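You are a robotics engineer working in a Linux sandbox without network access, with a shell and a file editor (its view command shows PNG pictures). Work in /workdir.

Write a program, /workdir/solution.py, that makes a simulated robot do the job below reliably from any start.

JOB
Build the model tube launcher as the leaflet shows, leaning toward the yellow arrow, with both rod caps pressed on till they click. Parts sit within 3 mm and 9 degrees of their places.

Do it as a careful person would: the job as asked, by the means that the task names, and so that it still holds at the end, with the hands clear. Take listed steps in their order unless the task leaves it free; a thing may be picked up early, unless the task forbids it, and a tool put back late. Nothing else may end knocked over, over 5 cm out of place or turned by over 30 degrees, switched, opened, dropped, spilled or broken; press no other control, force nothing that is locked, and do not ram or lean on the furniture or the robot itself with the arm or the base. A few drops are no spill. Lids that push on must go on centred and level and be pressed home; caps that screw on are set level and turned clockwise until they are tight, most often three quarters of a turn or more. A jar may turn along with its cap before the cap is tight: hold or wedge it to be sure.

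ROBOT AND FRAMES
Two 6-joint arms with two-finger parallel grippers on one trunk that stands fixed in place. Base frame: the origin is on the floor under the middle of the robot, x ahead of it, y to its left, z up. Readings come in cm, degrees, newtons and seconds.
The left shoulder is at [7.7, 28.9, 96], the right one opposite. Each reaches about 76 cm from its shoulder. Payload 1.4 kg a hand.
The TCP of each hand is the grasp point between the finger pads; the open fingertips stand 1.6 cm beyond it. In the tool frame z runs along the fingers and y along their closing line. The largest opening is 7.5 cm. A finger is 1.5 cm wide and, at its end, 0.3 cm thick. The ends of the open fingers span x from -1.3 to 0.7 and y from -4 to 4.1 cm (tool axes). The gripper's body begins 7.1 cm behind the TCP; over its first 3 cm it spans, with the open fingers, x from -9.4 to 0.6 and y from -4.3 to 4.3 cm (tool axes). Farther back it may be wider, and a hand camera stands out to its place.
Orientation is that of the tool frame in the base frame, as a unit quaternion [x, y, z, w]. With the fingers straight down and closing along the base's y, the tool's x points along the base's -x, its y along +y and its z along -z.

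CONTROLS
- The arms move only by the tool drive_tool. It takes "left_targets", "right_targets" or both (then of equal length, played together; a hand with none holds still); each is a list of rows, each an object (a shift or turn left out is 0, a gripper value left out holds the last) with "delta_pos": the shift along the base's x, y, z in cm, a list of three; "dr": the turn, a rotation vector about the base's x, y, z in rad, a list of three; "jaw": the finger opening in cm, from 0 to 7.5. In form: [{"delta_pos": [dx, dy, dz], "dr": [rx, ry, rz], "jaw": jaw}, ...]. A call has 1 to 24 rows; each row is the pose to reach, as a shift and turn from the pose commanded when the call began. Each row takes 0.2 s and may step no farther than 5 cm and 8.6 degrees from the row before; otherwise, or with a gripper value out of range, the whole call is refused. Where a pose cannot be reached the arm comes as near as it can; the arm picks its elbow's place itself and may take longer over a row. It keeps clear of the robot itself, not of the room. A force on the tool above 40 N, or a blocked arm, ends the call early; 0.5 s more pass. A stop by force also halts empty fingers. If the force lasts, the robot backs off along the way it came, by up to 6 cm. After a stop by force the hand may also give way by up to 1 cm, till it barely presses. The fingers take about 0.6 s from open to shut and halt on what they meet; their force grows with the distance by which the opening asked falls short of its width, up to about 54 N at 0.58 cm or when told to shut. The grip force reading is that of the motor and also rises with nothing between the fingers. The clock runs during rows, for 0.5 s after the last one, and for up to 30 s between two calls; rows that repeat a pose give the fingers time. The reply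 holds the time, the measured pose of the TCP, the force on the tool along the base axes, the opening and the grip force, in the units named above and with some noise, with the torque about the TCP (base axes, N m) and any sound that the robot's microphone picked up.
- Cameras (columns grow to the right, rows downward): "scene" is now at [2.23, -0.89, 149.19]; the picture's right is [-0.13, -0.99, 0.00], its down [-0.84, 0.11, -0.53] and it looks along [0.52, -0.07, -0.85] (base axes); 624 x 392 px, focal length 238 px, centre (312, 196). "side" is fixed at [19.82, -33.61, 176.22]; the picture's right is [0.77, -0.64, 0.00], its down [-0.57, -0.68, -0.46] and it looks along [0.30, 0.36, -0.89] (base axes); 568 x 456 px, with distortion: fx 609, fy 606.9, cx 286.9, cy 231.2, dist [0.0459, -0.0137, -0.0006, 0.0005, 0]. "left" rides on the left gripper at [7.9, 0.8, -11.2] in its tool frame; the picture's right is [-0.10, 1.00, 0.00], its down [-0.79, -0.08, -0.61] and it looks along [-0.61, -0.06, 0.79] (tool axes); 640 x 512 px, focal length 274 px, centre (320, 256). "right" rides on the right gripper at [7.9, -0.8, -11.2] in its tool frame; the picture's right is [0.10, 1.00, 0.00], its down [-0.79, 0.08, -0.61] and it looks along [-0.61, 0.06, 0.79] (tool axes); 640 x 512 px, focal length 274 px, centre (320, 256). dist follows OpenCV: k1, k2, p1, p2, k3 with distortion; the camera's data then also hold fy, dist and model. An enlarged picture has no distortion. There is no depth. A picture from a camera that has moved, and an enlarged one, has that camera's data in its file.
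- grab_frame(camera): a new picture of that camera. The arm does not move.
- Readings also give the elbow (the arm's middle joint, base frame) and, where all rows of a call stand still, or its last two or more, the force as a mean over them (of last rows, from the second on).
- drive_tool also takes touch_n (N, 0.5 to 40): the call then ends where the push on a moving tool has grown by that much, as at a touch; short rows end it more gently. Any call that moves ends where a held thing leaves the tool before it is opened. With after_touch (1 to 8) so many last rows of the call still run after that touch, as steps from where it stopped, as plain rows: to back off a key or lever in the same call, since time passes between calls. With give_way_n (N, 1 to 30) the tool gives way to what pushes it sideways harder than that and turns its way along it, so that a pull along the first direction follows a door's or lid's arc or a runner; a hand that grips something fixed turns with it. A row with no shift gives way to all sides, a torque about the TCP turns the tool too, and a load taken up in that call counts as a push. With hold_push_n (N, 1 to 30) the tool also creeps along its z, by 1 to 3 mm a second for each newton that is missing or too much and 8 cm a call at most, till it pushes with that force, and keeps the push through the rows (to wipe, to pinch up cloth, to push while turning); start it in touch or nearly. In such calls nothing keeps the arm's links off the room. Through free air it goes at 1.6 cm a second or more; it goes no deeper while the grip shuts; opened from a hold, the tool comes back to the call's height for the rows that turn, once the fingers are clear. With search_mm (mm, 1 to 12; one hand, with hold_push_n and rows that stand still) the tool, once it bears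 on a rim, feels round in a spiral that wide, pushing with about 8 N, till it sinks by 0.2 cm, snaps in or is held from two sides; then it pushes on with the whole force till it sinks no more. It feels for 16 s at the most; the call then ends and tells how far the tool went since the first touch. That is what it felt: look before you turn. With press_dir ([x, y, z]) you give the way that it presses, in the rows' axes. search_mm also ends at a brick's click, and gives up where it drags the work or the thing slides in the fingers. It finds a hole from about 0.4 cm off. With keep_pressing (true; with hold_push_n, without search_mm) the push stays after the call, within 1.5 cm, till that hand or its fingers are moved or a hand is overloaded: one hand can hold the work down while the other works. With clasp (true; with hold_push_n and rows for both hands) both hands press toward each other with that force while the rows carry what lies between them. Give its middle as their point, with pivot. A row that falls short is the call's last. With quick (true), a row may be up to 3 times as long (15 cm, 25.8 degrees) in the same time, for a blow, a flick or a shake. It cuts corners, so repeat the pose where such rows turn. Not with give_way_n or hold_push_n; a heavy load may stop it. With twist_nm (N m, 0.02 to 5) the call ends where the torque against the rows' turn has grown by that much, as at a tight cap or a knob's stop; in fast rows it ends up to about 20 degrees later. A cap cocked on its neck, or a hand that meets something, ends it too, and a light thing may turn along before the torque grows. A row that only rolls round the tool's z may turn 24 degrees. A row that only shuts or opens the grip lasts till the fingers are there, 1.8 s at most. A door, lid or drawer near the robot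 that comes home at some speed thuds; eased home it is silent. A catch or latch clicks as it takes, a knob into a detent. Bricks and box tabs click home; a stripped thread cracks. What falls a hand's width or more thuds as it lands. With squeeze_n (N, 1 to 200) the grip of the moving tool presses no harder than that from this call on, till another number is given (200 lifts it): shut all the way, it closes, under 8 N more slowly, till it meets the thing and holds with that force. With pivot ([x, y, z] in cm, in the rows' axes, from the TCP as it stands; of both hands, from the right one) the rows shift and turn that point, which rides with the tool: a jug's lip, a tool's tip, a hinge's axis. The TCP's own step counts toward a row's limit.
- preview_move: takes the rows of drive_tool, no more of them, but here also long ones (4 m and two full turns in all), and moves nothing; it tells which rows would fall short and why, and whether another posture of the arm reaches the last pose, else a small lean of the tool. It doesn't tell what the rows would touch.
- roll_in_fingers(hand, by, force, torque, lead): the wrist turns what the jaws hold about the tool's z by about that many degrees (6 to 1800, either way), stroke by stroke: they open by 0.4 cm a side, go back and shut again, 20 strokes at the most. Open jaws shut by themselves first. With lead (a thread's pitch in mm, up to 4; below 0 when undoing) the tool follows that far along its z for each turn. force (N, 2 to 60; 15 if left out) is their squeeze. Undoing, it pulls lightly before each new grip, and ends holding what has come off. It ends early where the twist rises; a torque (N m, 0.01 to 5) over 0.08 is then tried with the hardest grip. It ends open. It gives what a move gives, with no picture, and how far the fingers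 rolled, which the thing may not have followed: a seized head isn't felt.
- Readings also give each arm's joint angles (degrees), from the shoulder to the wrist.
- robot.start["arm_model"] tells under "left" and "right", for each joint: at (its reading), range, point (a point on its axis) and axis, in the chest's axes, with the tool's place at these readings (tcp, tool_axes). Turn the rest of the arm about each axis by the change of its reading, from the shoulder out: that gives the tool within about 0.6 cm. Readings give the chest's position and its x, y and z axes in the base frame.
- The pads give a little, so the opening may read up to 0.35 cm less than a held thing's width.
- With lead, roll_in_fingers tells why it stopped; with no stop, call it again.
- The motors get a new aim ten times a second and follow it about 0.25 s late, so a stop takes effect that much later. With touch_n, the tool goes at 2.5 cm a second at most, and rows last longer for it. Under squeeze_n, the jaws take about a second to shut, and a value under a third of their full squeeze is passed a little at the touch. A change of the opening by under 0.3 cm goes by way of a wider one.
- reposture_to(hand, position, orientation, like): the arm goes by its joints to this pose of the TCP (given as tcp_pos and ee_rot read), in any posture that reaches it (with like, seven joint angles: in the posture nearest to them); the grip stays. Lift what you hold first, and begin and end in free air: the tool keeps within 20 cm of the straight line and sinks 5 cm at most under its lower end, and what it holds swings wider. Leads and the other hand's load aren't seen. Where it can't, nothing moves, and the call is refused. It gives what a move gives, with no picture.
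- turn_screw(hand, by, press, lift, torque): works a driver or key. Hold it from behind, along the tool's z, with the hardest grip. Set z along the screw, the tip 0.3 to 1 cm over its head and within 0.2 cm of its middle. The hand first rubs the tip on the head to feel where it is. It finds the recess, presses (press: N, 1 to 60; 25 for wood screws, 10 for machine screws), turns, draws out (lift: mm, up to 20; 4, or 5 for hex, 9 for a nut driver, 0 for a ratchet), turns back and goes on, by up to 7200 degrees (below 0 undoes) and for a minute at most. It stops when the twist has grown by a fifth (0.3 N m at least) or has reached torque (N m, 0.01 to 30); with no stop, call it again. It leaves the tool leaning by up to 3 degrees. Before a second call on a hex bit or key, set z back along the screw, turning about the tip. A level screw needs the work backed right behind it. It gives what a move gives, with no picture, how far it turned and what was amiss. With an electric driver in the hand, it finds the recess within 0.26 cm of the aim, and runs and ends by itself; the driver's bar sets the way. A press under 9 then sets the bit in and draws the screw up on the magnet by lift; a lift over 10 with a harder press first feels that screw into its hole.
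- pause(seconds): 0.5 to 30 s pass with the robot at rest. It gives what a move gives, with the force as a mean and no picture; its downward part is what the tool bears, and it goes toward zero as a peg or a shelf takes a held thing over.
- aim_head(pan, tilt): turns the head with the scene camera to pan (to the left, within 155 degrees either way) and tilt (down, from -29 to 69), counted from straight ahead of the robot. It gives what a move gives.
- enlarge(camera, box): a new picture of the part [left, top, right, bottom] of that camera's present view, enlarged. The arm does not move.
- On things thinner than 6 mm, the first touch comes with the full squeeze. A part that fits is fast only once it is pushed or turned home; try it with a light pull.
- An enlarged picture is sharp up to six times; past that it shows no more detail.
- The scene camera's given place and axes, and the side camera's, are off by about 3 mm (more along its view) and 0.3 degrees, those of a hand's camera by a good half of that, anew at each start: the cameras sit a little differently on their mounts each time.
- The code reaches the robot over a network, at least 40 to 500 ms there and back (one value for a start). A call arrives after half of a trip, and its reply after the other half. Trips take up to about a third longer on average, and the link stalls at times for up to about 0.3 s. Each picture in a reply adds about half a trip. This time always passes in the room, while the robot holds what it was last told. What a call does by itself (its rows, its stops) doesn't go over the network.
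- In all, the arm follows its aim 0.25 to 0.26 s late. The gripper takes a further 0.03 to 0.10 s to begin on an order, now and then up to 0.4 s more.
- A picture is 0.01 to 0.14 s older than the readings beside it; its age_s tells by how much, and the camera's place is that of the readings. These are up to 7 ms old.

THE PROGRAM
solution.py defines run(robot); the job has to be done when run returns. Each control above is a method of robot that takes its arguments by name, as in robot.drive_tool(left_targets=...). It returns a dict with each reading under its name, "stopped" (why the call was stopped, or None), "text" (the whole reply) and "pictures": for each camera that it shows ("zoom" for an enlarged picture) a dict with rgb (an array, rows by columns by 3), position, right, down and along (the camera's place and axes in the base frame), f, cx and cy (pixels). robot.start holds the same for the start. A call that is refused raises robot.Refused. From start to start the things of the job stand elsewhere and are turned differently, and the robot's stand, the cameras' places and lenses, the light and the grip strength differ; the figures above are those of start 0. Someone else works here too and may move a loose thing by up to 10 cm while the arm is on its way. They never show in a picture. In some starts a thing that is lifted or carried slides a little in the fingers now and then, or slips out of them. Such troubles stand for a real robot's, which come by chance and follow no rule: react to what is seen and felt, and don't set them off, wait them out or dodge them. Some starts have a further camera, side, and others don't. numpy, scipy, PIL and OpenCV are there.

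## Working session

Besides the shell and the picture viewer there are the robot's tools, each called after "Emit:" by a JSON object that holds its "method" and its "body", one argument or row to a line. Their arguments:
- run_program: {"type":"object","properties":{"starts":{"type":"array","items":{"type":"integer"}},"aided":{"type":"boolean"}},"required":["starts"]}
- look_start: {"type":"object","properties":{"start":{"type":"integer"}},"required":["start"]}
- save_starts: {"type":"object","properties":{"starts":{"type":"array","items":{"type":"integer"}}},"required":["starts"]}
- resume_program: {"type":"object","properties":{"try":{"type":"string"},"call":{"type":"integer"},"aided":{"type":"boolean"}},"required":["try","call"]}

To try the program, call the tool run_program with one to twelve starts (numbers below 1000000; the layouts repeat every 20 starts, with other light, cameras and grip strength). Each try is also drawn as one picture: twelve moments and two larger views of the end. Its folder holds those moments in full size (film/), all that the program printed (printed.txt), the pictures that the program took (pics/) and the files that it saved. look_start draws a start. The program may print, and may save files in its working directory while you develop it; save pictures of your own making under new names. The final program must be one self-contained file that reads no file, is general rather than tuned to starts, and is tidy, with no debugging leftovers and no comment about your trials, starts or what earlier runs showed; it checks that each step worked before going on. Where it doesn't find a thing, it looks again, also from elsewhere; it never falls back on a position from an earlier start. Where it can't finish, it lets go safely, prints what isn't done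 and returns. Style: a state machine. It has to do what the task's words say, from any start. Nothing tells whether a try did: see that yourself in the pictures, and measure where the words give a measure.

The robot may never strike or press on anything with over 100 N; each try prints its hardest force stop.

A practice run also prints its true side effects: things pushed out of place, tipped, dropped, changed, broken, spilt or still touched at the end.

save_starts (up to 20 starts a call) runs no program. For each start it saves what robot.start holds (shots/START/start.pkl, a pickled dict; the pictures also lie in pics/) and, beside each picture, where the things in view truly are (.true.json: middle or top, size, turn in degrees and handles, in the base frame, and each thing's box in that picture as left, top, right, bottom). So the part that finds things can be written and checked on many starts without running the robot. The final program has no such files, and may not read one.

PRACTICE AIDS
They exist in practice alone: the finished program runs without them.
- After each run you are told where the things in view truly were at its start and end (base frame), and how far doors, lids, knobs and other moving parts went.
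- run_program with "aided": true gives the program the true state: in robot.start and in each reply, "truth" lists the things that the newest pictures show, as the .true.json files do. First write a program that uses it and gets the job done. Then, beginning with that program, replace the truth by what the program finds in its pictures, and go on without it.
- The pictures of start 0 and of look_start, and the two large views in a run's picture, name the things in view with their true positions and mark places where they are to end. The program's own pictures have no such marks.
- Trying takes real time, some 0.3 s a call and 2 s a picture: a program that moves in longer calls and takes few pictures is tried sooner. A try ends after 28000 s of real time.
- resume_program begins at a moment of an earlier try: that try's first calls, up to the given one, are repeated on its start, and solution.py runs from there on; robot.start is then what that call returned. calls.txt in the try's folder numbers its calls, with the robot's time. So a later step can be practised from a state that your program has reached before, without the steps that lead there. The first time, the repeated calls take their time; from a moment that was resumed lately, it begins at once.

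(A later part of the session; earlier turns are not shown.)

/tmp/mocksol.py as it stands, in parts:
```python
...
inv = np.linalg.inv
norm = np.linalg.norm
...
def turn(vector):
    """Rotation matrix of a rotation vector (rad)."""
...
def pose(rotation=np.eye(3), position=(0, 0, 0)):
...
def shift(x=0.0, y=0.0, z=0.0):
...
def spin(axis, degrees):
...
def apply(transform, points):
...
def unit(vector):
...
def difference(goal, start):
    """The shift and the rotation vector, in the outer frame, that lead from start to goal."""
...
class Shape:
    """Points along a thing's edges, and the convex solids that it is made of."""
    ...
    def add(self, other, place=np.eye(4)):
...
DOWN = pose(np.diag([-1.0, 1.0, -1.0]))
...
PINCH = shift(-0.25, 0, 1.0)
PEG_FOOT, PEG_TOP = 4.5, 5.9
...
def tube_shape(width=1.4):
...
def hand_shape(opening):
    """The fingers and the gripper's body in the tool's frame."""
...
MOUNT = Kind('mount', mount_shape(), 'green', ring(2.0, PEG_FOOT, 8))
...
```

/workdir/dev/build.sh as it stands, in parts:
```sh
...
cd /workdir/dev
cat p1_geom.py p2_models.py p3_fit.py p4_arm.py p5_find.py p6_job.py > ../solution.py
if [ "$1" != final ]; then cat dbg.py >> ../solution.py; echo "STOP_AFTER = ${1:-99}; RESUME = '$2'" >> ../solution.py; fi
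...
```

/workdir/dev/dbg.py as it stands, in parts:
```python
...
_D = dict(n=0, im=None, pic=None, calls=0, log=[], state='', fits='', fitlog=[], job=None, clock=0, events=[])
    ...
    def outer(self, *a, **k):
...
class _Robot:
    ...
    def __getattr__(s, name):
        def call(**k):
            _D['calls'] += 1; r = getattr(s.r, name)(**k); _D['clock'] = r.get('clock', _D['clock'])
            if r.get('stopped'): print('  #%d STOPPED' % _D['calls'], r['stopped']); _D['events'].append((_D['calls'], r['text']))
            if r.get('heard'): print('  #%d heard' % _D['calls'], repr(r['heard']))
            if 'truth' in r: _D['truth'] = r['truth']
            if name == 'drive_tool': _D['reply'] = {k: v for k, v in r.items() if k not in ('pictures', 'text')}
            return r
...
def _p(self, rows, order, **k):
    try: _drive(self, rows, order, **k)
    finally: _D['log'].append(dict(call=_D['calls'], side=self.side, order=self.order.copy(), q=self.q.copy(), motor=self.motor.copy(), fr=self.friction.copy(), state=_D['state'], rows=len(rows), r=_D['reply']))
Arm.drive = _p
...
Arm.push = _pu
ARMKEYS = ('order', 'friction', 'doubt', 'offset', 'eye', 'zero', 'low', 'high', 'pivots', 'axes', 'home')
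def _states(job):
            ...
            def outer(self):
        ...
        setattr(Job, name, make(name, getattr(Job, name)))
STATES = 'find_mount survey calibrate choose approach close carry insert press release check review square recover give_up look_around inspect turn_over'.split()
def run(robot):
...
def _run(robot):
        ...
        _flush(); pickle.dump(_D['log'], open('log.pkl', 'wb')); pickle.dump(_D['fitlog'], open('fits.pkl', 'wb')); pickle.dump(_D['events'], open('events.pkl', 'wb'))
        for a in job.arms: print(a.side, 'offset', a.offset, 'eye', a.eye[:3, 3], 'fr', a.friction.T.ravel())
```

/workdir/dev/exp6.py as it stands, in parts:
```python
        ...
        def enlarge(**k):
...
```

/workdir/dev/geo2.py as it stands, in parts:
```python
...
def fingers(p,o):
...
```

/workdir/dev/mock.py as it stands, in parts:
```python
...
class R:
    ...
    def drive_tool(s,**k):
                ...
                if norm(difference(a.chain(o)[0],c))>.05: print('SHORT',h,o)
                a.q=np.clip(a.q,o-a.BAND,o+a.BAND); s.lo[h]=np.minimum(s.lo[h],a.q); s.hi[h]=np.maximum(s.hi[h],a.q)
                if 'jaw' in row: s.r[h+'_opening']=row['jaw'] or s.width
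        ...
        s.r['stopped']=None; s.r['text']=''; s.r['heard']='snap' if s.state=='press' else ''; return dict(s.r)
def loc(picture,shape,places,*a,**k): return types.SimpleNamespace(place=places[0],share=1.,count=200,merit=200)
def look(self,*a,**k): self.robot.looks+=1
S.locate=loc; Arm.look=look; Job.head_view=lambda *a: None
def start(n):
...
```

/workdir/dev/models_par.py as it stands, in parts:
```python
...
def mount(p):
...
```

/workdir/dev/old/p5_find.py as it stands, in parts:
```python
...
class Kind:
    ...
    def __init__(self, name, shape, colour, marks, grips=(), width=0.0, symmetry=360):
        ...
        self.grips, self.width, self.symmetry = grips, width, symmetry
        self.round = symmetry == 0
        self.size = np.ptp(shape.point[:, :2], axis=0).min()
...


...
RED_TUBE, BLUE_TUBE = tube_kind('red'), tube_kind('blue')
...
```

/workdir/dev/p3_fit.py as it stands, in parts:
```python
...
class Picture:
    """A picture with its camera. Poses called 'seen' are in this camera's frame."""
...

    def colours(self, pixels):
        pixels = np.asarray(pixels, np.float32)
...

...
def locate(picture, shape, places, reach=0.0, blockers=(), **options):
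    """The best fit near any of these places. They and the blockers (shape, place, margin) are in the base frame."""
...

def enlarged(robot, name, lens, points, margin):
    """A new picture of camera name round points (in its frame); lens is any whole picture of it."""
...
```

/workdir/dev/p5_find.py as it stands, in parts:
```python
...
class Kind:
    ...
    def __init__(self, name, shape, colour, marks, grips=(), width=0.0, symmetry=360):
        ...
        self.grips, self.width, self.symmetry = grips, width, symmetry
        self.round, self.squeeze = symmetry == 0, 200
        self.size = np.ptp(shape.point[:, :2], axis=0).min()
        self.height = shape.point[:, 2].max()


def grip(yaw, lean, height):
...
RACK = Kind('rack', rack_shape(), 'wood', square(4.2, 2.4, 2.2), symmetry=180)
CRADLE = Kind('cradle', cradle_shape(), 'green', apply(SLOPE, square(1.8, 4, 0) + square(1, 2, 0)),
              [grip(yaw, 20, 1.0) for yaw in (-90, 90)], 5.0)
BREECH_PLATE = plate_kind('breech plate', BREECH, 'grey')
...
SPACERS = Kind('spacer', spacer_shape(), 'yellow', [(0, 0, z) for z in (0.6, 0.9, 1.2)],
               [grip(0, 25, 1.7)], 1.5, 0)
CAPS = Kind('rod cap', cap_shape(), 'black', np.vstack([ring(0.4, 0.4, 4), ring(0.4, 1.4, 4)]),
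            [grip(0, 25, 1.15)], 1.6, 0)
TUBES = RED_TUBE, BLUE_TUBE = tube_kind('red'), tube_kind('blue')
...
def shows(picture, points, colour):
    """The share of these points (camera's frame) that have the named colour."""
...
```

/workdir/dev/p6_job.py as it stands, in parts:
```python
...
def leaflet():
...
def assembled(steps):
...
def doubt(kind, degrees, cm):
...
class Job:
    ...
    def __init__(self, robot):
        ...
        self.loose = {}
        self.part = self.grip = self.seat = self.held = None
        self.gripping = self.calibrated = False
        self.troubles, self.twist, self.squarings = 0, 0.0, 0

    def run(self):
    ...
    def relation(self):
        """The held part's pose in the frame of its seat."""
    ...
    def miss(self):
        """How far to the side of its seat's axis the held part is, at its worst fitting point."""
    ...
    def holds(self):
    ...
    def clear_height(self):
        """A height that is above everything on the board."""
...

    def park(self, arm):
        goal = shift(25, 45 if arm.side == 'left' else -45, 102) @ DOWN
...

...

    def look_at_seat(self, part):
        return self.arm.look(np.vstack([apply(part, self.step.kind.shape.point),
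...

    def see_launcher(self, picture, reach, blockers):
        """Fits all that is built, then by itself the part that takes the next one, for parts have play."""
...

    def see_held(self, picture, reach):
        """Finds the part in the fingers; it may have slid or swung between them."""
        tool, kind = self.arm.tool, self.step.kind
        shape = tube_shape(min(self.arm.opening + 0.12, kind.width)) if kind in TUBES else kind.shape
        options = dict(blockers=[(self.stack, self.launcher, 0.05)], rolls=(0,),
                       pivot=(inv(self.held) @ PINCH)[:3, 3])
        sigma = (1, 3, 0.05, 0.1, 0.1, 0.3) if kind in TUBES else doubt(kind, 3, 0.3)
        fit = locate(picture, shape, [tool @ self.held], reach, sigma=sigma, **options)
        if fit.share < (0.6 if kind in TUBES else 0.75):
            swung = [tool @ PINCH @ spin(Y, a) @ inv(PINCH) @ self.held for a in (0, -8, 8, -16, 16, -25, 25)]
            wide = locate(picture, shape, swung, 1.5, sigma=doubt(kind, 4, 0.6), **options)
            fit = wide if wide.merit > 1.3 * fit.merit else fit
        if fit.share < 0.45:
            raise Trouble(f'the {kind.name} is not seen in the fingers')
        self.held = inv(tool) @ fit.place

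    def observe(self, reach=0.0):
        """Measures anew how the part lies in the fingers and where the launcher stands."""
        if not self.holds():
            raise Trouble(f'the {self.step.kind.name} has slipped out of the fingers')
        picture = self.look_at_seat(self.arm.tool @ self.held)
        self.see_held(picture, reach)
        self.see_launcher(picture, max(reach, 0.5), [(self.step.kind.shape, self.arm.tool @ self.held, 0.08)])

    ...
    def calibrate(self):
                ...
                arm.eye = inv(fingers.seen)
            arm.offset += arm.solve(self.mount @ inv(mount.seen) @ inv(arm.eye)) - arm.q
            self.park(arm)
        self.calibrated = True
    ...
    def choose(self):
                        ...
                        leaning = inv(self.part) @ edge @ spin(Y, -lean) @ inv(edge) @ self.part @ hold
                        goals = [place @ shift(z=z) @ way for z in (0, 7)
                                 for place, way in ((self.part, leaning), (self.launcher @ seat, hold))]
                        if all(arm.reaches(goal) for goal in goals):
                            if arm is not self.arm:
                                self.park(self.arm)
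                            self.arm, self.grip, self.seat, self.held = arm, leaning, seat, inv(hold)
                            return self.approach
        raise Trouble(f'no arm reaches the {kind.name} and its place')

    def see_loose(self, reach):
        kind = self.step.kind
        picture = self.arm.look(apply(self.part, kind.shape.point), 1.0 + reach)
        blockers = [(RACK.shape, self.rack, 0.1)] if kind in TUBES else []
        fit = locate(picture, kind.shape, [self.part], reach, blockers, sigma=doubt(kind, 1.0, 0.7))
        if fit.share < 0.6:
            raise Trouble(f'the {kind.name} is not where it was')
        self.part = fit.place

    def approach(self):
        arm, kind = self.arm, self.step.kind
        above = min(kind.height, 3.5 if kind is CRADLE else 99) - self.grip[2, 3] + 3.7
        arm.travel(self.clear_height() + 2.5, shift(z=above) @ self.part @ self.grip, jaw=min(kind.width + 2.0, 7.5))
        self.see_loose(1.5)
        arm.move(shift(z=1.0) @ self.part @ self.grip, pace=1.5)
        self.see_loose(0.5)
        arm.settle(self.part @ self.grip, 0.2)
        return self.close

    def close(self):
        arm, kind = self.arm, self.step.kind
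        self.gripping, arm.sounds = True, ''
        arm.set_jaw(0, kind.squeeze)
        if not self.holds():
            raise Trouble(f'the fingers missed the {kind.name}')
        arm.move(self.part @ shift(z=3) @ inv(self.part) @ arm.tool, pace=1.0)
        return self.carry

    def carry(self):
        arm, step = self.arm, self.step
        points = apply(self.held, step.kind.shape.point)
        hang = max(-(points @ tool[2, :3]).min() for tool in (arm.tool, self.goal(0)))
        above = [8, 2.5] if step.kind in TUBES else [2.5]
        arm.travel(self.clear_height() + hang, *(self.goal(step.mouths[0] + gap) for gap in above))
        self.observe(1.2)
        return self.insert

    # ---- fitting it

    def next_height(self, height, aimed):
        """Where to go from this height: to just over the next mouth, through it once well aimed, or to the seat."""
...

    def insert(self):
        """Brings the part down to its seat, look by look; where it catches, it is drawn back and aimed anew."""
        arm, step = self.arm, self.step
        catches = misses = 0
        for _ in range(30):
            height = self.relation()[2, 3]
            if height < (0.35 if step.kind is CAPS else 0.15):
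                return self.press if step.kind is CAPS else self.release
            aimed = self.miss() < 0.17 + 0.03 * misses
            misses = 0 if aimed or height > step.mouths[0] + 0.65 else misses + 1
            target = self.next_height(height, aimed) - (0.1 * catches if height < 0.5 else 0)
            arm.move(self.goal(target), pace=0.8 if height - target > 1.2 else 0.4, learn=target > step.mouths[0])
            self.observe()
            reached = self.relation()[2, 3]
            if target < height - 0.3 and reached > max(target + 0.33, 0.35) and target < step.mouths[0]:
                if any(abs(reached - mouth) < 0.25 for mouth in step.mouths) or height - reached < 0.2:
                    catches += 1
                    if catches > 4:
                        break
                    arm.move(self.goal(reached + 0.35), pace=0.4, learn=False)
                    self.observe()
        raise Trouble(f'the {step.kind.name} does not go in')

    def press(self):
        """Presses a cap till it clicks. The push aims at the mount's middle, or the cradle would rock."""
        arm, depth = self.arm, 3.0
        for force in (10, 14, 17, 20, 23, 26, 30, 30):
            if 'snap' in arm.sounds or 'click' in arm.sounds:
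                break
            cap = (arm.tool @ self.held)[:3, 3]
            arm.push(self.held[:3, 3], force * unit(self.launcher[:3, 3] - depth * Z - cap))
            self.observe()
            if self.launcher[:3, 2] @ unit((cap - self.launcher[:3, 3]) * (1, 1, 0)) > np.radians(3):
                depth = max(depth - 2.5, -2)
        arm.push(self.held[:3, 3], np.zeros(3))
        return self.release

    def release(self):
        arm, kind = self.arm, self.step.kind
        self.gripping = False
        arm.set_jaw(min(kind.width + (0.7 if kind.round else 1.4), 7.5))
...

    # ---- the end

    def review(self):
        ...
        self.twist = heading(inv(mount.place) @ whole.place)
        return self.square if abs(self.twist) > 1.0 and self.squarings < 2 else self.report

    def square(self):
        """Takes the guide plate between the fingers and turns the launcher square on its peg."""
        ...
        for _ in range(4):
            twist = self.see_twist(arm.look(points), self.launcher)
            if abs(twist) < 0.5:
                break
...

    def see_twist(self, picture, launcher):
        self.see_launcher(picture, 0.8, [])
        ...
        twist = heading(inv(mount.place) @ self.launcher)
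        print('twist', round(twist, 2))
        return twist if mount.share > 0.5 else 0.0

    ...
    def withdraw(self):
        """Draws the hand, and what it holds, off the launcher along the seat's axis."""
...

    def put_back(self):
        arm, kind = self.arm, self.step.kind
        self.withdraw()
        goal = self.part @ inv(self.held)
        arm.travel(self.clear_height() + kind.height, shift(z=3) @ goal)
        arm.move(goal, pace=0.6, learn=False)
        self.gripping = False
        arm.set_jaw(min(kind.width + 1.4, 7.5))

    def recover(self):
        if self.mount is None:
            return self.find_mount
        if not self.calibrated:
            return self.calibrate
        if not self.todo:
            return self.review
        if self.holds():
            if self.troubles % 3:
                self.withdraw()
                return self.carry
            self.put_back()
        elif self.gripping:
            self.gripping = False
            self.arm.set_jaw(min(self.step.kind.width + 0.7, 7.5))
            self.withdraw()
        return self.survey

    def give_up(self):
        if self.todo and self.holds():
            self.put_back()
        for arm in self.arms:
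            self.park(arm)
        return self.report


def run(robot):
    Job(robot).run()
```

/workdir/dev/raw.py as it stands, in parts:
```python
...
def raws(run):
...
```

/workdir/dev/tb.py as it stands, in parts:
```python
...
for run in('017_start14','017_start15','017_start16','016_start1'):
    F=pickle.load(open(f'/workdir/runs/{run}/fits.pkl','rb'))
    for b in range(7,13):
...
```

```bash
cd /workdir/dev; cp p4_arm.py old/p4_arm_b.py; cp p3_fit.py old/p3_fit_b.py; cp p6_job.py old/p6_job_c.py
cat > p4_arm.py <<'E'
# ---------------------------------------------------------------- arms

class Trouble(Exception):
    """A step did not go as it should."""


class Arm:
    """One arm, steered joint by joint so that the friction of each joint is allowed for.

    A motor comes to rest short of its order: by centre + band when it went up, by
    centre - band when it went down. The joint's angle q trails the motor's by the play
    of its gear. The robot does not tell its present order, so that is estimated too.
    """
    JOINTS = [0, 1, 3, 4, 5, 6]
    CENTRE = np.array([0, -0.35, -0.2, -0.2, 0, 0])
    BAND = np.array([0.36, 1.8, 1.0, 1.3, 1.0, 0.78])
    SCATTER = np.array([0.07, 0.17, 0.28, 0.3, 0.2, 0.17])
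    PLAY = np.array([0.12, 0.08, 0.02, 0.02, 0.07, 0.05])
    STIFFNESS = np.array([80, 80, 80, 10, 10, 10])
    STRAIGHTEST_ELBOW = 35

    def __init__(self, robot, side):
        self.robot, self.side = robot, side
        model = robot.start['arm_model'][side]
        chest = pose(np.transpose(robot.start['chest axes']), robot.start['chest position'])
        self.zero = np.array(model['at'])[self.JOINTS]
        self.low, self.high = (np.array(model['range'])[self.JOINTS] + (5, -5)).T
        self.low[2] = self.STRAIGHTEST_ELBOW
        self.pivots = apply(chest, np.array(model['point'])[self.JOINTS])
        self.axes = unit(np.array(model['axis'])[self.JOINTS] @ chest[:3, :3].T)
        self.home = chest @ pose(Rotation.from_matrix(np.transpose(model['tool_axes'])).as_matrix(), model['tcp'])
        self.offset, self.q, self.sounds = np.zeros(6), self.zero, ''
        self.read(robot.start)
        self.lens = Picture(robot.start['pictures'][side])
        self.eye = inv(self.tool) @ self.lens.camera
        self.centre, self.band = self.CENTRE, self.BAND
        self.doubt = np.diag(np.r_[0.15 * self.BAND, 0.12 * self.BAND, np.zeros(6)]) ** 2
        self.forget_order()

    # ---- kinematics

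    def chain(self, q):
        """The tool's pose at these joint angles, and its shift and turn (rad) per degree of each."""
        frame, pivots, axes = np.eye(4), [], []
        for pivot, axis, change in zip(self.pivots, self.axes, q - self.zero):
            pivots.append(apply(frame, pivot))
            axes.append(frame[:3, :3] @ axis)
            rotation = turn(axis * np.radians(change))
            frame = frame @ pose(rotation, pivot - rotation @ pivot)
        tool = frame @ self.home
        return tool, np.radians(np.vstack([np.cross(axes, tool[:3, 3] - pivots).T, np.transpose(axes)]))

    def solve(self, goal, q=None):
        """Joint angles for a pose of the tool; out of reach, its position counts for more than its turn."""
        q = self.q if q is None else q
        scale = np.array([1, 1, 1, 5, 5, 5])
        for _ in range(40):
            tool, rates = self.chain(q + self.offset)
            error, rates = difference(goal, tool) * scale, rates * scale[:, None]
            for _ in range(2):
                step = np.linalg.solve(rates.T @ rates + 2e-5 * np.eye(6), rates.T @ error)
                rates[:, ((q <= self.low) & (step < 0)) | ((q >= self.high) & (step > 0))] = 0
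            q = np.clip(q + step * min(1, 15 / np.abs(step).max(initial=1)), self.low, self.high)
            if np.abs(step).max() < 0.003:
                break
        return q

    def reaches(self, goal, margin=5):
        """Whether the arm gets there with no joint near its limit."""
        q = self.solve(goal, np.array([0, 35, 80, 45, 90, 0.0]))
        return np.all((q > self.low + margin) & (q < self.high - margin))

    @property
    def tool(self):
        return self.chain(self.q + self.offset)[0]

    @property
    def camera(self):
        return self.tool @ self.eye

    def line(self, goal, q, pace):
        """Joint angles from q along the straight way to goal, at about pace cm a row, easing to a stop."""
        tool = self.chain(q + self.offset)[0]
        gap = difference(goal, tool)
        length = max(norm(gap[:3]), np.degrees(norm(gap[3:])) / 2, np.abs(self.solve(goal, q) - q).max() / 1.6)
        count = int(1.5 * length / pace) + 2
        path = []
        for share in np.sin(np.arange(1, count + 1) / count * np.pi / 2):
            q = self.solve(pose(turn(share * gap[3:]) @ tool[:3, :3], tool[:3, 3] + share * gap[:3]), q)
            path.append(q)
        return path

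    # ---- readings and friction

    def read(self, reply):
        q = np.array(reply[self.side + '_joint angles'])[self.JOINTS]
        told = pose(Rotation.from_quat(reply[self.side + '_ee_rot']).as_matrix(), reply[self.side + '_tcp_pos'])
        tool, rates = self.chain(q)
        weight = np.array([4, 4, 4, 50, 50, 50])
        rates = rates * weight[:, None]
        self.motor = q + np.linalg.solve(rates.T @ rates + np.eye(6), rates.T @ (difference(told, tool) * weight))
        self.q = np.clip(self.q, self.motor - self.PLAY, self.motor + self.PLAY)
        self.sounds += str(reply.get('heard') or '')
        self.opening = reply[self.side + '_opening']

    def load(self, q):
        """By what factor each joint's friction has grown: the shoulder's grows with the arm's reach."""
        reach = norm((apply(self.chain(q)[0], (0, 0, -12)) - self.pivots[0])[:2])
        return np.array([1, 0.15 + 0.85 * reach / 42, 1, 1, 1, 1])

    def forget_order(self):
        """At the start and after a stop, the order is only known to lie near where the arm is."""
        rates = self.chain(self.motor)[1]
        self.order = self.motor + self.centre
        self.doubt[12:], self.doubt[:, 12:] = 0, 0
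        self.doubt[12:, 12:] = rates * self.BAND ** 2 @ rates.T

    def learn(self, ways, roughness):
        """A Kalman step on the centres, the bands and the error of the order's pose."""
        back, leads = inv(self.chain(self.motor)[1]), ways * self.load(self.motor)
        rows = np.hstack([np.eye(6), np.diag(leads), back])
        surprises = self.order - self.motor - self.centre - self.band * leads
        change = np.zeros(18)
        for j in np.flatnonzero(ways):
            spread = rows[j] @ self.doubt @ rows[j] + (roughness * self.SCATTER[j]) ** 2
            gain, most = self.doubt @ rows[j] / spread, 2 * np.sqrt(spread)
            change += gain * np.clip(surprises[j] - rows[j] @ change, -most, most)
            self.doubt -= np.outer(gain, rows[j] @ self.doubt)
        self.centre, self.band = self.centre + change[:6], self.band + change[6:12]
        self.order = self.order - back @ change[12:]
        self.doubt[:6, :6] += np.diag(0.05 * self.SCATTER) ** 2

    # ---- moving

    def drive(self, rows, order, **options):
        """Runs rows that end at this joint order."""
        reply = self.robot.drive_tool(**{self.side + '_targets': rows}, **options)
        self.read(reply)
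        self.order = order
        reason = reply['stopped'] or next((name for name in reply if 'out of reach' in name), None)
        if reason:
            self.forget_order()
            raise Trouble(f'the {self.side} arm stopped: {reason}')

    def play(self, orders, jaw=None):
        """Sends joint orders, one to a row; steps too long for a row are split."""
        steps, last = [], self.order
        for order in np.clip(orders, self.low - 4, self.high + 4):
            gap = difference(self.chain(order)[0], self.chain(last)[0])
            count = int(max(norm(gap[:3]) / 4.3, np.degrees(norm(gap[3:])) / 7.6)) + 1
            steps += list(np.linspace(last, order, count + 1)[1:])
            last = order
        for batch in np.array_split(steps, (len(steps) + 23) // 24):
            start = self.chain(self.order)[0]
            gaps = [difference(self.chain(order)[0], start) for order in batch]
            rows = [{'delta_pos': gap[:3].tolist(), 'dr': gap[3:].tolist()} for gap in gaps]
            if jaw is not None:
                rows[0]['jaw'] = float(jaw)
            self.drive(rows, batch[-1])

    def move(self, *goals, pace=3.0, free=True, jaw=None):
        """Goes straight from goal to goal, leading each joint by its friction and play."""
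        orders, last, motor = [], self.q, self.motor
        for goal in goals:
            path = np.vstack([last, self.line(goal, last, pace)])
            moving = np.ptp(path, axis=0) > 0.07
            ways = np.sign(np.diff(path, axis=0)) * moving
            ways = np.vstack([0.9 * ways[0], ways])
            motors = np.where(moving, path + self.PLAY * ways, motor)
            orders += list(motors + self.centre + self.band * ways * [self.load(q) for q in path])
            turning = np.select([ways[-1] > 0, ways[-1] < 0], [path.min(0), path.max(0)], last)
            last, motor = np.where(moving, path[-1], last), motors[-1]
        self.play(orders + orders[-1:], jaw)
        self.q = np.clip(turning, self.motor - self.PLAY, self.motor + self.PLAY)
        if free:
            steady = (np.abs(last - turning) > 0.25) & np.all(ways == ways[-1] * np.abs(ways), axis=0)
            self.learn(ways[-1] * steady, 1 if len(orders) < 12 else 2.5)

    def travel(self, height, goal, *further, **options):
        """Goes up to at least this height, across, down to goal, and on to the further poses."""
        top = max(height, goal[2, 3])
        up, over = shift(z=max(top - self.tool[2, 3], 0)) @ self.tool, shift(z=top - goal[2, 3]) @ goal
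        goals, last = [], self.tool
        for place in (up, over, goal, *further):
            if norm(difference(place, last)) > 0.3 or place is goal and not goals:
                goals.append(place)
                last = place
        self.move(*goals, pace=3.5, **options)

    def distance(self, goal):
        return norm(goal[:3, 3] - self.tool[:3, 3])

    def push(self, point, force):
        """Stays where it is and bears on what a point of the tool touches with this force (N)."""
        tool, rates = self.chain(self.q + self.offset)
        moves = rates[:3] + np.cross(rates[3:].T, tool[:3, :3] @ point).T
        torque = np.degrees(force @ moves) / 100
        bend = np.degrees(torque / self.STIFFNESS)
        order = self.motor + self.centre + bend + np.clip(bend, -self.band, self.band)
        self.play(list(np.linspace(self.order, order, 6)[1:]) + [order])

    def set_jaw(self, opening, squeeze=200):
        """Lets the joints go slack, then opens or shuts the fingers."""
        order = self.motor + self.centre
        if np.abs(order - self.order).max() > 4:
            self.play([order])
        gap = difference(self.chain(order)[0], self.chain(self.order)[0])
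        row = {'delta_pos': gap[:3].tolist(), 'dr': gap[3:].tolist()}
        self.drive([row, {**row, 'jaw': float(opening)}, row], order, squeeze_n=squeeze)

    def look(self, points, margin=0.8):
        """A picture by the hand's camera, enlarged round these points."""
        reply = self.robot.enlarge(camera=self.side, box=self.lens.box(apply(inv(self.camera), points), margin))
        self.sounds += str(reply.get('heard') or '')
        picture = Picture(reply['pictures']['zoom'])
        picture.camera = self.camera
        picture.blockers = [(hand_shape(self.opening), inv(self.eye), 0.12)]
        return picture


E
python3 - <<'E'
s=open('p3_fit.py').read()
a=s.index('def enlarged(')
s=s[:a].rstrip()+'\n\n\n'
s=s.replace('''    def colours(self, pixels):''','''    def box(self, points, margin):
        """The part of this picture to enlarge so that these points show with margin cm round them."""
        pixels = self.pixels(points)
        border = margin * self.f / max(np.median(points[:, 2]), 5)
        low, high = np.maximum(pixels.min(0) - border, 0), np.minimum(pixels.max(0) + border, self.size)
        size = self.size * np.clip(((high - low) / self.size).max(), 1 / 6, 1)
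        corner = np.clip((low + high - size) / 2, 0, self.size - size)
        return np.r_[corner, corner + size].tolist()

    def colours(self, pixels):''')
open('p3_fit.py','w').write(s)

s=open('p6_job.py').read()
def rep(a,b,n=1):
    global s
    assert s.count(a)>=1,a
    s=s.replace(a,b)
def between(a,b,new):
    global s
    i=s.index(a); j=s.index(b,i); s=s[:i]+new+s[j:]
rep('learn=False','free=False'); rep('learn=target','free=target')
rep("self.gripping = self.calibrated = False","self.gripping = self.calibrated = self.taken = self.in_place = False")
rep("self.troubles, self.twist, self.squarings = 0, 0.0, 0","self.troubles = self.pressings = self.squarings = 0\n        self.twist = 0.0")
between("    def park(self, arm):","    def look_at_seat",'''    def engaged(self):
        """Whether the held part is on its rod or peg, or in its hole."""
        x, y, height = self.relation()[:3, 3]
        return np.hypot(x, y) < 0.8 and height < self.step.mouths[0] - 0.3

    def clicked(self):
        return 'snap' in self.arm.sounds or 'click' in self.arm.sounds

    def park(self, arm):
        goal = shift(29, 47 if arm.side == 'left' else -47, 99) @ spin(Y, -15) @ DOWN
        for _ in range(3):
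            if arm.distance(goal) > 3:
                arm.travel(96, goal)
            if arm.distance(goal) > 3:
                arm.forget_order()

    def head_view(self, centre, half_x, half_y, height):
        corners = np.array(square(half_x, half_y, 0) + square(half_x, half_y, height)) + centre
        box = self.head.box(apply(inv(self.head.camera), corners), 0)
        return Picture(self.robot.enlarge(camera='scene', box=box)['pictures']['zoom'])

''')
between("    def see_held(","    def observe(",'''    def see_held(self, picture, reach):
        """Finds the part in the fingers; it may have slid or swung between them.

        A tube's swing shows by its tail alone, so it is kept as it is while the tail is at or in a hole.
        """
        tool, kind = self.arm.tool, self.step.kind
        shape, sigma, good = kind.shape, doubt(kind, 3, 0.3), 0.75
        if kind in TUBES:
            shape = tube_shape(min(self.arm.opening + 0.12, kind.width))
            clear = self.relation()[2, 3] > self.step.mouths[0] + 0.9
            sigma, good = ((1, 3, 0.05, 0.1, 0.1, 0.3), 0.7) if clear else ((0.3, 0.05, 0.05, 0.01, 0.05, 0.3), 0.45)
        options = dict(blockers=[(self.stack, self.launcher, 0.05)], rolls=(0,),
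                       pivot=(inv(self.held) @ PINCH)[:3, 3])
        fit = locate(picture, shape, [tool @ self.held], reach, sigma=sigma, **options)
        if fit.share < good:
            swung = [tool @ PINCH @ spin(Y, a) @ inv(PINCH) @ self.held for a in (0, -8, 8, -16, 16, -25, 25)]
            wide = locate(picture, shape, swung, 1.5, sigma=doubt(kind, 4, 0.6), **options)
            fit = wide if wide.merit > 1.3 * fit.merit else fit
        if fit.share < 0.45:
            raise Trouble(f'the {kind.name} is not seen in the fingers')
        self.held = inv(tool) @ fit.place

''')
rep("""            arm.offset += arm.solve(self.mount @ inv(mount.seen) @ inv(arm.eye)) - arm.q
""","""            arm.offset = arm.offset + arm.solve(self.mount @ inv(mount.seen) @ inv(arm.eye)) - arm.q
""")
rep("""                        goals = [place @ shift(z=z) @ way for z in (0, 7)
                                 for place, way in ((self.part, leaning), (self.launcher @ seat, hold))]
                        if all(arm.reaches(goal) for goal in goals):""","""                        goals = [self.part @ shift(z=z) @ leaning for z in (0, 4)]
                        goals += [self.launcher @ seat @ shift(z=z) @ hold for z in (0, 7)]
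                        if all(arm.reaches(goal) for goal in goals):""")
rep("""self.grip, self.seat, self.held = arm, leaning, seat, inv(hold)
""","""self.grip, self.seat, self.held = arm, leaning, seat, inv(hold)
                            self.in_place, self.pressings, arm.sounds = False, 0, ''
""")
between("    def see_loose(","    def carry(",'''    def see_loose(self, reach):
        kind = self.step.kind
        picture = self.arm.look(apply(self.part, kind.shape.point), 1.0 + reach)
        blockers = [(self.stack, self.launcher, 0.05)] + [(RACK.shape, self.rack, 0.1)] * (kind in TUBES)
        sigma = (1, 1, 0.05, 0.1, 0.1, 0.3) if self.in_place and kind.round else doubt(kind, 1.0, 0.7)
        fit = locate(picture, kind.shape, [self.part], reach, blockers, sigma=sigma)
        if fit.share < (0.5 if self.in_place else 0.6):
            raise Trouble(f'the {kind.name} is not where it was')
        self.part = fit.place

    def approach(self):
        """Brings the open fingers round the part, with a look from above it and another from close by."""
        arm, kind = self.arm, self.step.kind
        above, jaw = kind.top - (self.grip @ PINCH)[2, 3] + 2.8, min(kind.width + 2.0, 7.5)

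        def over(height):
            return self.part @ shift(z=height) @ self.grip

        if self.in_place:
            arm.move(over(above), pace=1.5, jaw=min(jaw, kind.width + 1.0))
        else:
            arm.travel(self.clear_height() + 2.5, over(above), jaw=jaw)
            self.see_loose(1.5)
        arm.move(over(above - 1.2), over(1.0), pace=1.5)
        self.see_loose(0.6)
        for attempt in range(3):
            arm.move(over(0), pace=1.0, free=not attempt)
            if arm.distance(over(0)) < 0.2 + 0.1 * attempt:
                return self.close
        arm.move(over(above), pace=1.0, free=False)
        raise Trouble(f'the fingers do not get round the {kind.name}')

    def close(self):
        arm, kind = self.arm, self.step.kind
        self.gripping = True
        arm.set_jaw(0)
        if not self.holds():
            raise Trouble(f'the fingers missed the {kind.name}')
        self.taken = True
        if self.in_place:
            self.observe(0.5)
            return self.insert
        arm.move(self.part @ shift(z=3) @ inv(self.part) @ arm.tool, pace=1.0, free=False)
        return self.carry

''')
between("    def insert(self):","    # ---- the end",'''    def insert(self):
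        """Brings the part down to its seat, look by look; where it catches, it is drawn back and aimed anew."""
        arm, step = self.arm, self.step
        catches = misses = 0
        for _ in range(30):
            height = self.relation()[2, 3]
            if height < (0.5 if step.kind is CAPS else 0.15):
                return self.press if step.kind is CAPS else self.release
            aimed = self.miss() < 0.17 + 0.03 * misses
            misses = 0 if aimed or height > step.mouths[0] + 0.65 else misses + 1
            target = self.next_height(height, aimed) - (0.1 * catches if height < 0.5 else 0)
            arm.move(self.goal(target), pace=0.8 if height - target > 1.2 else 0.4, free=target > step.mouths[0])
            self.observe()
            reached = self.relation()[2, 3]
            if target < min(height - 0.3, step.mouths[0]) and reached > max(target + 0.33, 0.5):
                at_mouth = [abs(reached - mouth) < 0.2 for mouth in step.mouths]
                if any(at_mouth) or height - reached < 0.2:
                    catches += 1
                    if catches > 4:
                        break
                    back = 1.4 if step.kind in TUBES and at_mouth[0] else 0.4
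                    arm.move(self.goal(reached + back), pace=0.5, free=False)
                    self.observe()
        raise Trouble(f'the {step.kind.name} does not go in')

    def press(self):
        """Presses a cap till it clicks. The push aims under the mount's middle, or the cradle would rock."""
        arm, point = self.arm, self.held[:3, 3]
        self.pressings += 1
        for force in (10, 13, 16, 19):
            if self.clicked() or not self.holds():
                break
            try:
                arm.push(point, force * unit(self.launcher[:3, 3] - 3 * Z - apply(arm.tool, point)))
            except Trouble:
                continue
        arm.push(point, np.zeros(3))
        return self.release

    def release(self):
        arm, kind = self.arm, self.step.kind
        self.gripping = False
        arm.set_jaw(min(kind.width + (0.7 if kind.round else 1.4), 7.5))
        arm.move(shift(*self.axis * 4.5) @ arm.tool, pace=1.2, free=False)
        return self.check

    def revisit(self):
        """Takes the open hand back to where it can see the seat."""
        kind = self.step.kind
        view = self.goal(6 + 0.5 * self.troubles)
        self.arm.travel(self.clear_height() + 4, shift(*self.axis * 3) @ view, view, jaw=min(kind.width + 1.4, 7.5))
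        return self.check

    def check(self):
        """With the hand drawn back, sees whether the part sits in its seat, is caught above it, or is not there."""
        step, kind = self.step, self.step.kind
        picture = self.look_at_seat(self.launcher @ self.seat @ shift(z=1))
        self.see_launcher(picture, 1.0, [(kind.shape, self.launcher @ self.seat, 0.15)])
        seat = self.launcher @ self.seat
        options = dict(blockers=[(self.stack, self.launcher, -0.05)],
                       sigma=(1, 0.3, 0.05, 0.03, 0.1, 0.4) if kind.round else doubt(kind, 3, 0.3))
        fit = locate(picture, kind.shape, [seat], 0.5, **options)
        if fit.share < 0.9:
            heights = np.arange(0.5, step.mouths[0] + 0.3, 0.4)
            higher = locate(picture, kind.shape, [seat @ shift(z=z) for z in heights], **options)
            fit = higher if higher.share > fit.share + 0.12 else fit
        off = difference(inv(seat) @ fit.place, np.eye(4))
        painted_right = shows(picture, apply(fit.seen, kind.marks), kind.colour) > 0.5
        if fit.share < (0.45 if painted_right else 0.7) or norm(off[:2]) > 0.6:
            self.taken = False
            raise Trouble(f'the {kind.name} is not in its place')
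        unclicked = kind is CAPS and not self.clicked() and (self.pressings < 3 or off[2] > 0.15)
        if unclicked or off[2] > 0.3 or np.degrees(norm(off[3:])) > 6:
            self.part, self.grip, self.in_place = fit.place, inv(self.held), True
            self.troubles += 1
            return self.approach if self.troubles < self.TRIES else self.give_up
        if kind is CRADLE:
            self.launcher = fit.place
        self.built.append(self.todo.pop(0))
        self.stack, self.troubles, self.taken = assembled(self.built), 0, False
        return self.choose

''')
rep("abs(self.twist) > 1.0 and self.squarings < 2","abs(self.twist) > 1.0 + 0.6 * self.squarings and self.squarings < 3")
rep("""        print('twist', round(twist, 2))
""","")
rep("def see_twist(self, picture, launcher):","def see_twist(self, picture):")
rep("self.see_twist(arm.look(points), self.launcher)","self.see_twist(arm.look(points))")
rep("if abs(twist) < 0.5:","if abs(twist) < 0.6:")
between("    def put_back(self):","def run(robot):",'''    def put_back(self):
        arm, kind = self.arm, self.step.kind
        self.withdraw()
        goal = self.part @ inv(self.held)
        arm.travel(self.clear_height() + kind.height, shift(z=3) @ goal)
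        arm.move(goal, pace=0.6, free=False)
        self.gripping = self.taken = False
        arm.set_jaw(min(kind.width + 1.4, 7.5))

    def recover(self):
        if self.mount is None:
            return self.find_mount
        if not self.calibrated:
            return self.calibrate
        if not self.todo:
            return self.review
        if self.holds():
            retry = self.troubles % 3 and not (self.step.kind is CAPS and self.relation()[2, 3] < 0.5)
            if self.engaged() and (not retry or self.in_place):
                return self.release
            if self.troubles % 3:
                self.withdraw()
                return self.carry
            self.put_back()
        elif self.gripping:
            self.gripping = False
            self.arm.set_jaw(min(self.step.kind.width + 0.7, 7.5))
            self.withdraw()
        return self.revisit if self.taken else self.survey

    def give_up(self):
        """Leaves what it holds on its rod or puts it back, and takes the hands away."""
        if self.todo and self.holds():
            self.release() if self.engaged() else self.put_back()
        for arm in self.arms:
            self.park(arm)
        return self.report


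''')
open('p6_job.py','w').write(s)
s=open('p5_find.py').read()
rep("self.round, self.squeeze = symmetry == 0, 200","self.round = symmetry == 0")
rep("        self.height = shape.point[:, 2].max()\n","        self.height = shape.point[:, 2].max()\n        self.top = self.height if self.round else shape.point[np.abs(shape.point[:, 1]) < 3, 2].max()\n")
open('p5_find.py','w').write(s)
s=open('dbg.py').read()
rep("fr=self.friction.copy()","fr=np.column_stack([self.centre, self.band])")
rep("'order', 'friction', 'doubt'","'order', 'centre', 'band', 'doubt'")
rep("a.friction.T.ravel()","a.centre, a.band")
rep("release check review","release revisit check review")
rep("            if r.get('stopped'):","            if any('out of reach' in k for k in r): print('  #%d SHORT' % _D['calls'], [v for k, v in r.items() if 'out of reach' in k])\n            if r.get('stopped'):")
open('dbg.py','w').write(s)
s=open('mock.py').read()
rep("S.locate=loc;","S.shows=lambda *a: 1; S.locate=loc;"); rep("share=1.,","seen=np.eye(4),share=1.,")
rep("def look(self,*a,**k): self.robot.looks+=1","def look(self,*a,**k): self.robot.looks+=1")
rep("a.q=np.clip(a.q,o-a.BAND,o+a.BAND)","B=a.BAND*a.load(a.q); a.q=np.clip(a.q,o-a.CENTRE-B,o-a.CENTRE+B)")
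open('mock.py','w').write(s)
E
./build.sh; python3 mock.py 0 | cut -c1-260 | head -20; python3 -c "
from lib import *
for k in (CRADLE,BREECH_PLATE,SPACERS,CAPS,RED_TUBE): print(k.name,k.top,k.top-(k.grips[0]@PINCH)[2,3]+2.8,min(k.height, 3.5 if k is CRADLE else 99) - k.grips[0][2, 3] + 3.7)"
```

```text
cradle left [60. 22. 75.] q [  7.  63.  56.  49.  72. -83.] seat q [ 30.  54.  63.  52.  73. -58.] 14 6 140
breech plate left [52. 22. 75.] q [  9.  54.  75.  49.  75. -80.] seat q [ 37.  36.  96.  19.  93. -56.] 29 15 271
spacer right [ 44. -10.  75.] q [ 30.  36. 107.  14. 102.  28.] seat q [ 52.  47.  78.  18. 127.  39.] 45 24 426
spacer right [ 44. -16.  75.] q [ 23.  32. 115.  10.  99.  21.] seat q [ 42.  30. 108.   0. 121.  30.] 59 33 547
guide plate left [43. 22. 75.] q [ 11.  37. 106.  34.  75. -78.] seat q [ 39.  30.  96.  25.  93. -55.] 73 40 696
rod cap right [ 44. -21.  75.] q [ 15.  30. 121.   5.  96.  13.] seat q [ 51.  46.  81.  32. 129.  39.] 90 47 850
rod cap right [ 44. -26.  75.] q [  6.  29. 123.   3.  92.   5.] seat q [ 44.  28. 109.   6. 115.  32.] 105 54 982
red tube right [ 52. -12.  75.] q [ 24.  37.  90.  25. 102.  21.] seat q [ 52.  35.  89.  14. 130.  36.] 119 63 1112
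blue tube right [ 52. -17.  75.] q [18. 34. 96. 22. 99. 16.] seat q [ 49.  30.  97.  10. 128.  34.] 134 72 1251
red tube right [ 58. -12.  75.] q [ 21.  50.  68.  34. 100.  18.] seat q [ 47.  26. 104.   5. 127.  31.] 149 81 1403
blue tube right [ 52. -22.  75.] q [ 12.  31. 100.  19.  96.  10.] seat q [ 55.  33.  95.  12. 132.  39.] 163 90 1547
red tube right [ 58. -17.  75.] q [16. 46. 75. 30. 98. 14.] seat q [ 52.  28. 103.   7. 130.  36.] 178 99 1698
blue tube right [ 58. -22.  75.] q [10. 43. 80. 27. 95.  9.] seat q [ 49.  24. 110.   3. 129.  34.] 193 108 1856
Done. The cradle is 0.0 degrees off the arrow.
206 112 2000 {'left': array([-37.,  -9.,  36.,  19.,  72., -83.]), 'right': array([-41., -18.,  35.,  -0.,  81., -55.])} {'left': array([ 41.,  64., 111.,  81.,  94.,  33.]), 'right': array([ 61.,  51., 123.,  77., 136.,  46.])}
[[29.0, -47.0, 99.0], [31.9, -37.1, 98.5], [34.7, -27.7, 97.9], [36.4, -21.9, 97.6], [38.7, -14.2, 97.2], [40.5, -7.9, 96.9], [41.8, -3.5, 96.6], [42.5, -1.0, 96.5], [42.6, -0.6, 96.5], [42.6, -0.6, 94.1], [43.2, -0.7, 93.1], [44.3, -0.7, 90.6], [45.2, -0.7, 8
cradle 3.5317691453874964 5.331769145387496 5.3458124150455095
breech plate 1.4 3.25 3.248778934986562
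spacer 2.6 3.6999999999999997 3.799346778398525
rod cap 1.7 3.3499999999999996 3.4493467783985254
red tube 10.4 5.2 5.358974596215561
```

```bash
cd /workdir/dev; python3 - <<'E'
s=open('p6_job.py').read()
s=s.replace("""self.arm, self.grip, self.seat, self.held = arm, leaning, seat, inv(hold)
""","""self.arm, self.grip, self.seat, self.hold = arm, leaning, seat, hold
""")
s=s.replace("self.part, self.grip, self.in_place = fit.place, inv(self.held), True","self.part, self.grip, self.in_place = fit.place, self.hold, True")
s=s.replace("""        self.gripping = True
        arm.set_jaw(0)""","""        self.gripping, self.held = True, inv(self.hold)
        arm.set_jaw(0)""")
s=s.replace("self.part = self.grip = self.seat = self.held = None","self.part = self.grip = self.seat = self.hold = self.held = None")
open('p6_job.py','w').write(s)
E
cat raw.py; cat > t_check.py <<'E'
from lib import *
import types
steps=leaflet()
for run in sys.argv[1:]:
    F=pickle.load(open(f'/workdir/runs/{run}/fits.pkl','rb')); R=raws(run)
    for c in sorted({f['call'] for f in F if f['state'].startswith('check')}):
        f=[x for x in F if x['call']==c]; b=f[0]['built']; pic=load(R[c]); pic.camera=f[0]['camera']; pic.blockers=[(hand_shape(f[0]['opening']),inv(f[0]['eye']),.12)]
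        host=[x for x in f if x['stack']][-1]; L=pic.camera@host['seen']
        if b>1: h=f[f.index(host)+1 if False else [i for i,x in enumerate(f) if x is host][0]+1]; L=pic.camera@h['seen']@inv(steps[4 if b>6 else 0].seat)
        out=''
        for n in (b,b+1):
            if n>12: continue
            step=steps[n]; kind=step.kind; seat=L@step.seat; st=assembled(steps[:n]) if n else Shape().add(MOUNT.shape, shift(z=-PEG_FOOT))
            options = dict(blockers=[(st, L, -0.05)],sigma=(1, 0.3, 0.05, 0.03, 0.1, 0.4) if kind.round else doubt(kind, 3, 0.3))
            fit = locate(pic, kind.shape, [seat], 0.5, **options)
            hi = locate(pic, kind.shape, [seat @ shift(z=z) for z in np.arange(0.5, step.mouths[0] + 0.3, 0.4)], **options)
            d=lambda x:'%.2f/%d z%.1f xy%.1f c%.1f'%(x.share,x.count,(inv(seat)@x.place)[2,3]*10,norm((inv(seat)@x.place)[:2,3])*10,shows(pic, apply(x.seen, kind.marks), kind.colour))
            out+='%s %-6s %s | %s   '%('NEG' if n>b else '',kind.name[:6],d(fit),d(hi))
        print(c,out)
E
python3 t_check.py 017_start15 017_start16 2>&1 | cut -c1-200
```

```text
import sys,glob,json,cv2,numpy as np
def raws(run):
    calls=[int(l.split()[0]) for l in open(run+'/calls.txt') if l.split()[-1]=='enlarge']
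    fs=sorted(glob.glob(run+'/pics/*_zoom.png'))
    return dict(zip(calls[::-1],fs[::-1]))
def load(f):
    j=json.load(open(f[:-4]+'.json')); j['rgb']=cv2.imread(f)[...,::-1].copy(); return j
Traceback (most recent call last):
  File "/workdir/dev/t_check.py", line 5, in <module>
    F=pickle.load(open(f'/workdir/runs/{run}/fits.pkl','rb')); R=raws(run)
                                                                 ~~~~^^^^^
  File "/workdir/dev/raw.py", line 3, in raws
    calls=[int(l.split()[0]) for l in open(run+'/calls.txt') if l.split()[-1]=='enlarge']
                                      ~~~~^^^^^^^^^^^^^^^^^^
FileNotFoundError: [Errno 2] No such file or directory: '017_start15/calls.txt'
```

```bash
cd /workdir/dev; sed -i "s#R=raws(run)#R=raws('/workdir/runs/'+run)#; s#pic=load(R\[c\])#pic=Picture(load(R[c]))#" t_check.py; python3 t_check.py 017_start15 017_start16 2>&1 | cut -c1-200
```

```text
42  cradle 0.97/351 z0.3 xy0.1 c1.0 | 0.97/351 z0.3 xy0.1 c1.0   NEG breech 0.41/144 z2.6 xy2.9 c0.0 | 0.30/102 z38.7 xy2.8 c0.2   
67  breech 0.99/315 z0.2 xy0.8 c0.5 | 0.99/315 z0.2 xy0.8 c0.5   NEG spacer 0.12/11 z7.0 xy1.1 c0.0 | 0.27/28 z27.8 xy0.2 c0.0   
94  spacer 0.96/75 z-0.6 xy0.1 c1.0 | 0.44/42 z3.6 xy0.1 c1.0   NEG spacer 0.20/14 z-3.5 xy4.9 c0.0 | 0.17/17 z19.9 xy0.4 c0.0   
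119  spacer 0.90/84 z-0.1 xy0.6 c1.0 | 0.41/38 z4.1 xy0.6 c1.0   NEG guide  0.28/93 z-5.8 xy1.8 c0.7 | 0.26/84 z12.8 xy1.1 c0.9   
140  guide  0.99/311 z-0.3 xy0.5 c0.6 | 0.99/311 z-0.3 xy0.4 c0.6   NEG rod ca 0.08/8 z0.2 xy0.1 c0.1 | 0.06/6 z12.9 xy0.0 c0.0   
165  rod ca 0.89/85 z0.2 xy0.1 c0.8 | 0.27/26 z4.7 xy0.0 c0.5   NEG rod ca 0.16/12 z-3.2 xy1.6 c0.1 | 0.21/19 z3.3 xy0.0 c0.0   
188  rod ca 0.93/90 z0.6 xy0.1 c0.8 | 0.33/32 z9.3 xy0.1 c0.2   NEG red tu 0.17/6 z-1.4 xy2.1 c0.0 | 0.21/9 z48.9 xy0.3 c0.0   
211  red tu 0.54/63 z-0.5 xy0.1 c1.0 | 0.37/47 z8.4 xy0.3 c0.8   NEG blue t 0.38/45 z3.5 xy0.0 c0.0 | 0.29/37 z10.9 xy0.2 c0.0   
234  blue t 0.59/69 z-0.3 xy0.8 c1.0 | 0.44/54 z7.4 xy0.7 c0.8   NEG red tu 0.31/37 z2.2 xy1.1 c0.0 | 0.25/31 z8.5 xy0.3 c0.0   
261  red tu 0.80/93 z-0.3 xy0.5 c1.0 | 0.50/65 z12.9 xy0.3 c0.5   NEG blue t 0.33/41 z4.0 xy0.1 c0.0 | 0.29/43 z28.7 xy0.1 c0.0   
284  blue t 0.77/100 z-0.1 xy1.0 c1.0 | 0.50/68 z18.5 xy1.0 c0.2   NEG red tu 0.31/41 z3.0 xy0.3 c0.0 | 0.32/44 z14.5 xy0.6 c0.0   
308  red tu 0.70/90 z0.0 xy1.8 c1.0 | 0.44/60 z15.9 xy0.5 c0.2   NEG blue t 0.26/34 z3.7 xy3.0 c0.0 | 0.28/38 z15.9 xy0.3 c0.0   
334  blue t 0.70/89 z-0.3 xy0.7 c1.0 | 0.46/63 z14.3 xy0.6 c0.5   
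50  cradle 0.97/354 z0.3 xy0.2 c0.9 | 0.97/354 z0.3 xy0.2 c0.9   NEG breech 0.48/128 z-13.8 xy0.5 c0.0 | 0.26/95 z5.0 xy1.6 c0.0   
83  breech 0.99/312 z0.2 xy0.6 c0.7 | 0.99/312 z0.2 xy0.6 c0.7   NEG spacer 0.15/13 z8.6 xy0.9 c0.0 | 0.31/31 z48.4 xy2.4 c0.0   
106  spacer 0.98/92 z-0.3 xy0.6 c1.0 | 0.41/39 z3.7 xy0.6 c1.0   NEG spacer 0.39/28 z-1.4 xy5.0 c0.0 | 0.34/30 z37.2 xy0.2 c0.0   
130  spacer 0.98/93 z-0.4 xy0.2 c1.0 | 0.39/37 z4.6 xy0.3 c1.0   NEG guide  0.22/66 z0.9 xy3.9 c0.8 | 0.33/65 z24.6 xy2.1 c0.3   
152  guide  0.99/311 z0.0 xy0.7 c0.5 | 0.99/311 z0.1 xy0.7 c0.5   NEG rod ca 0.08/7 z-5.6 xy1.0 c0.1 | 0.03/3 z6.3 xy0.2 c0.0   
177  rod ca 0.90/88 z0.3 xy0.2 c0.8 | 0.26/26 z4.2 xy0.2 c0.5   NEG rod ca 0.16/15 z0.1 xy0.3 c0.1 | 0.20/19 z13.2 xy0.6 c0.2   
204  rod ca 0.93/91 z1.0 xy0.1 c0.8 | 0.27/26 z5.0 xy0.1 c0.5   NEG red tu 0.16/6 z-0.0 xy0.1 c0.0 | 0.30/13 z49.1 xy0.5 c0.0   
234  red tu 0.74/84 z-1.8 xy0.5 c1.0 | 0.46/61 z14.7 xy0.9 c0.2   NEG blue t 0.34/38 z-5.6 xy0.0 c0.0 | 0.34/41 z5.7 xy0.2 c0.0   
```

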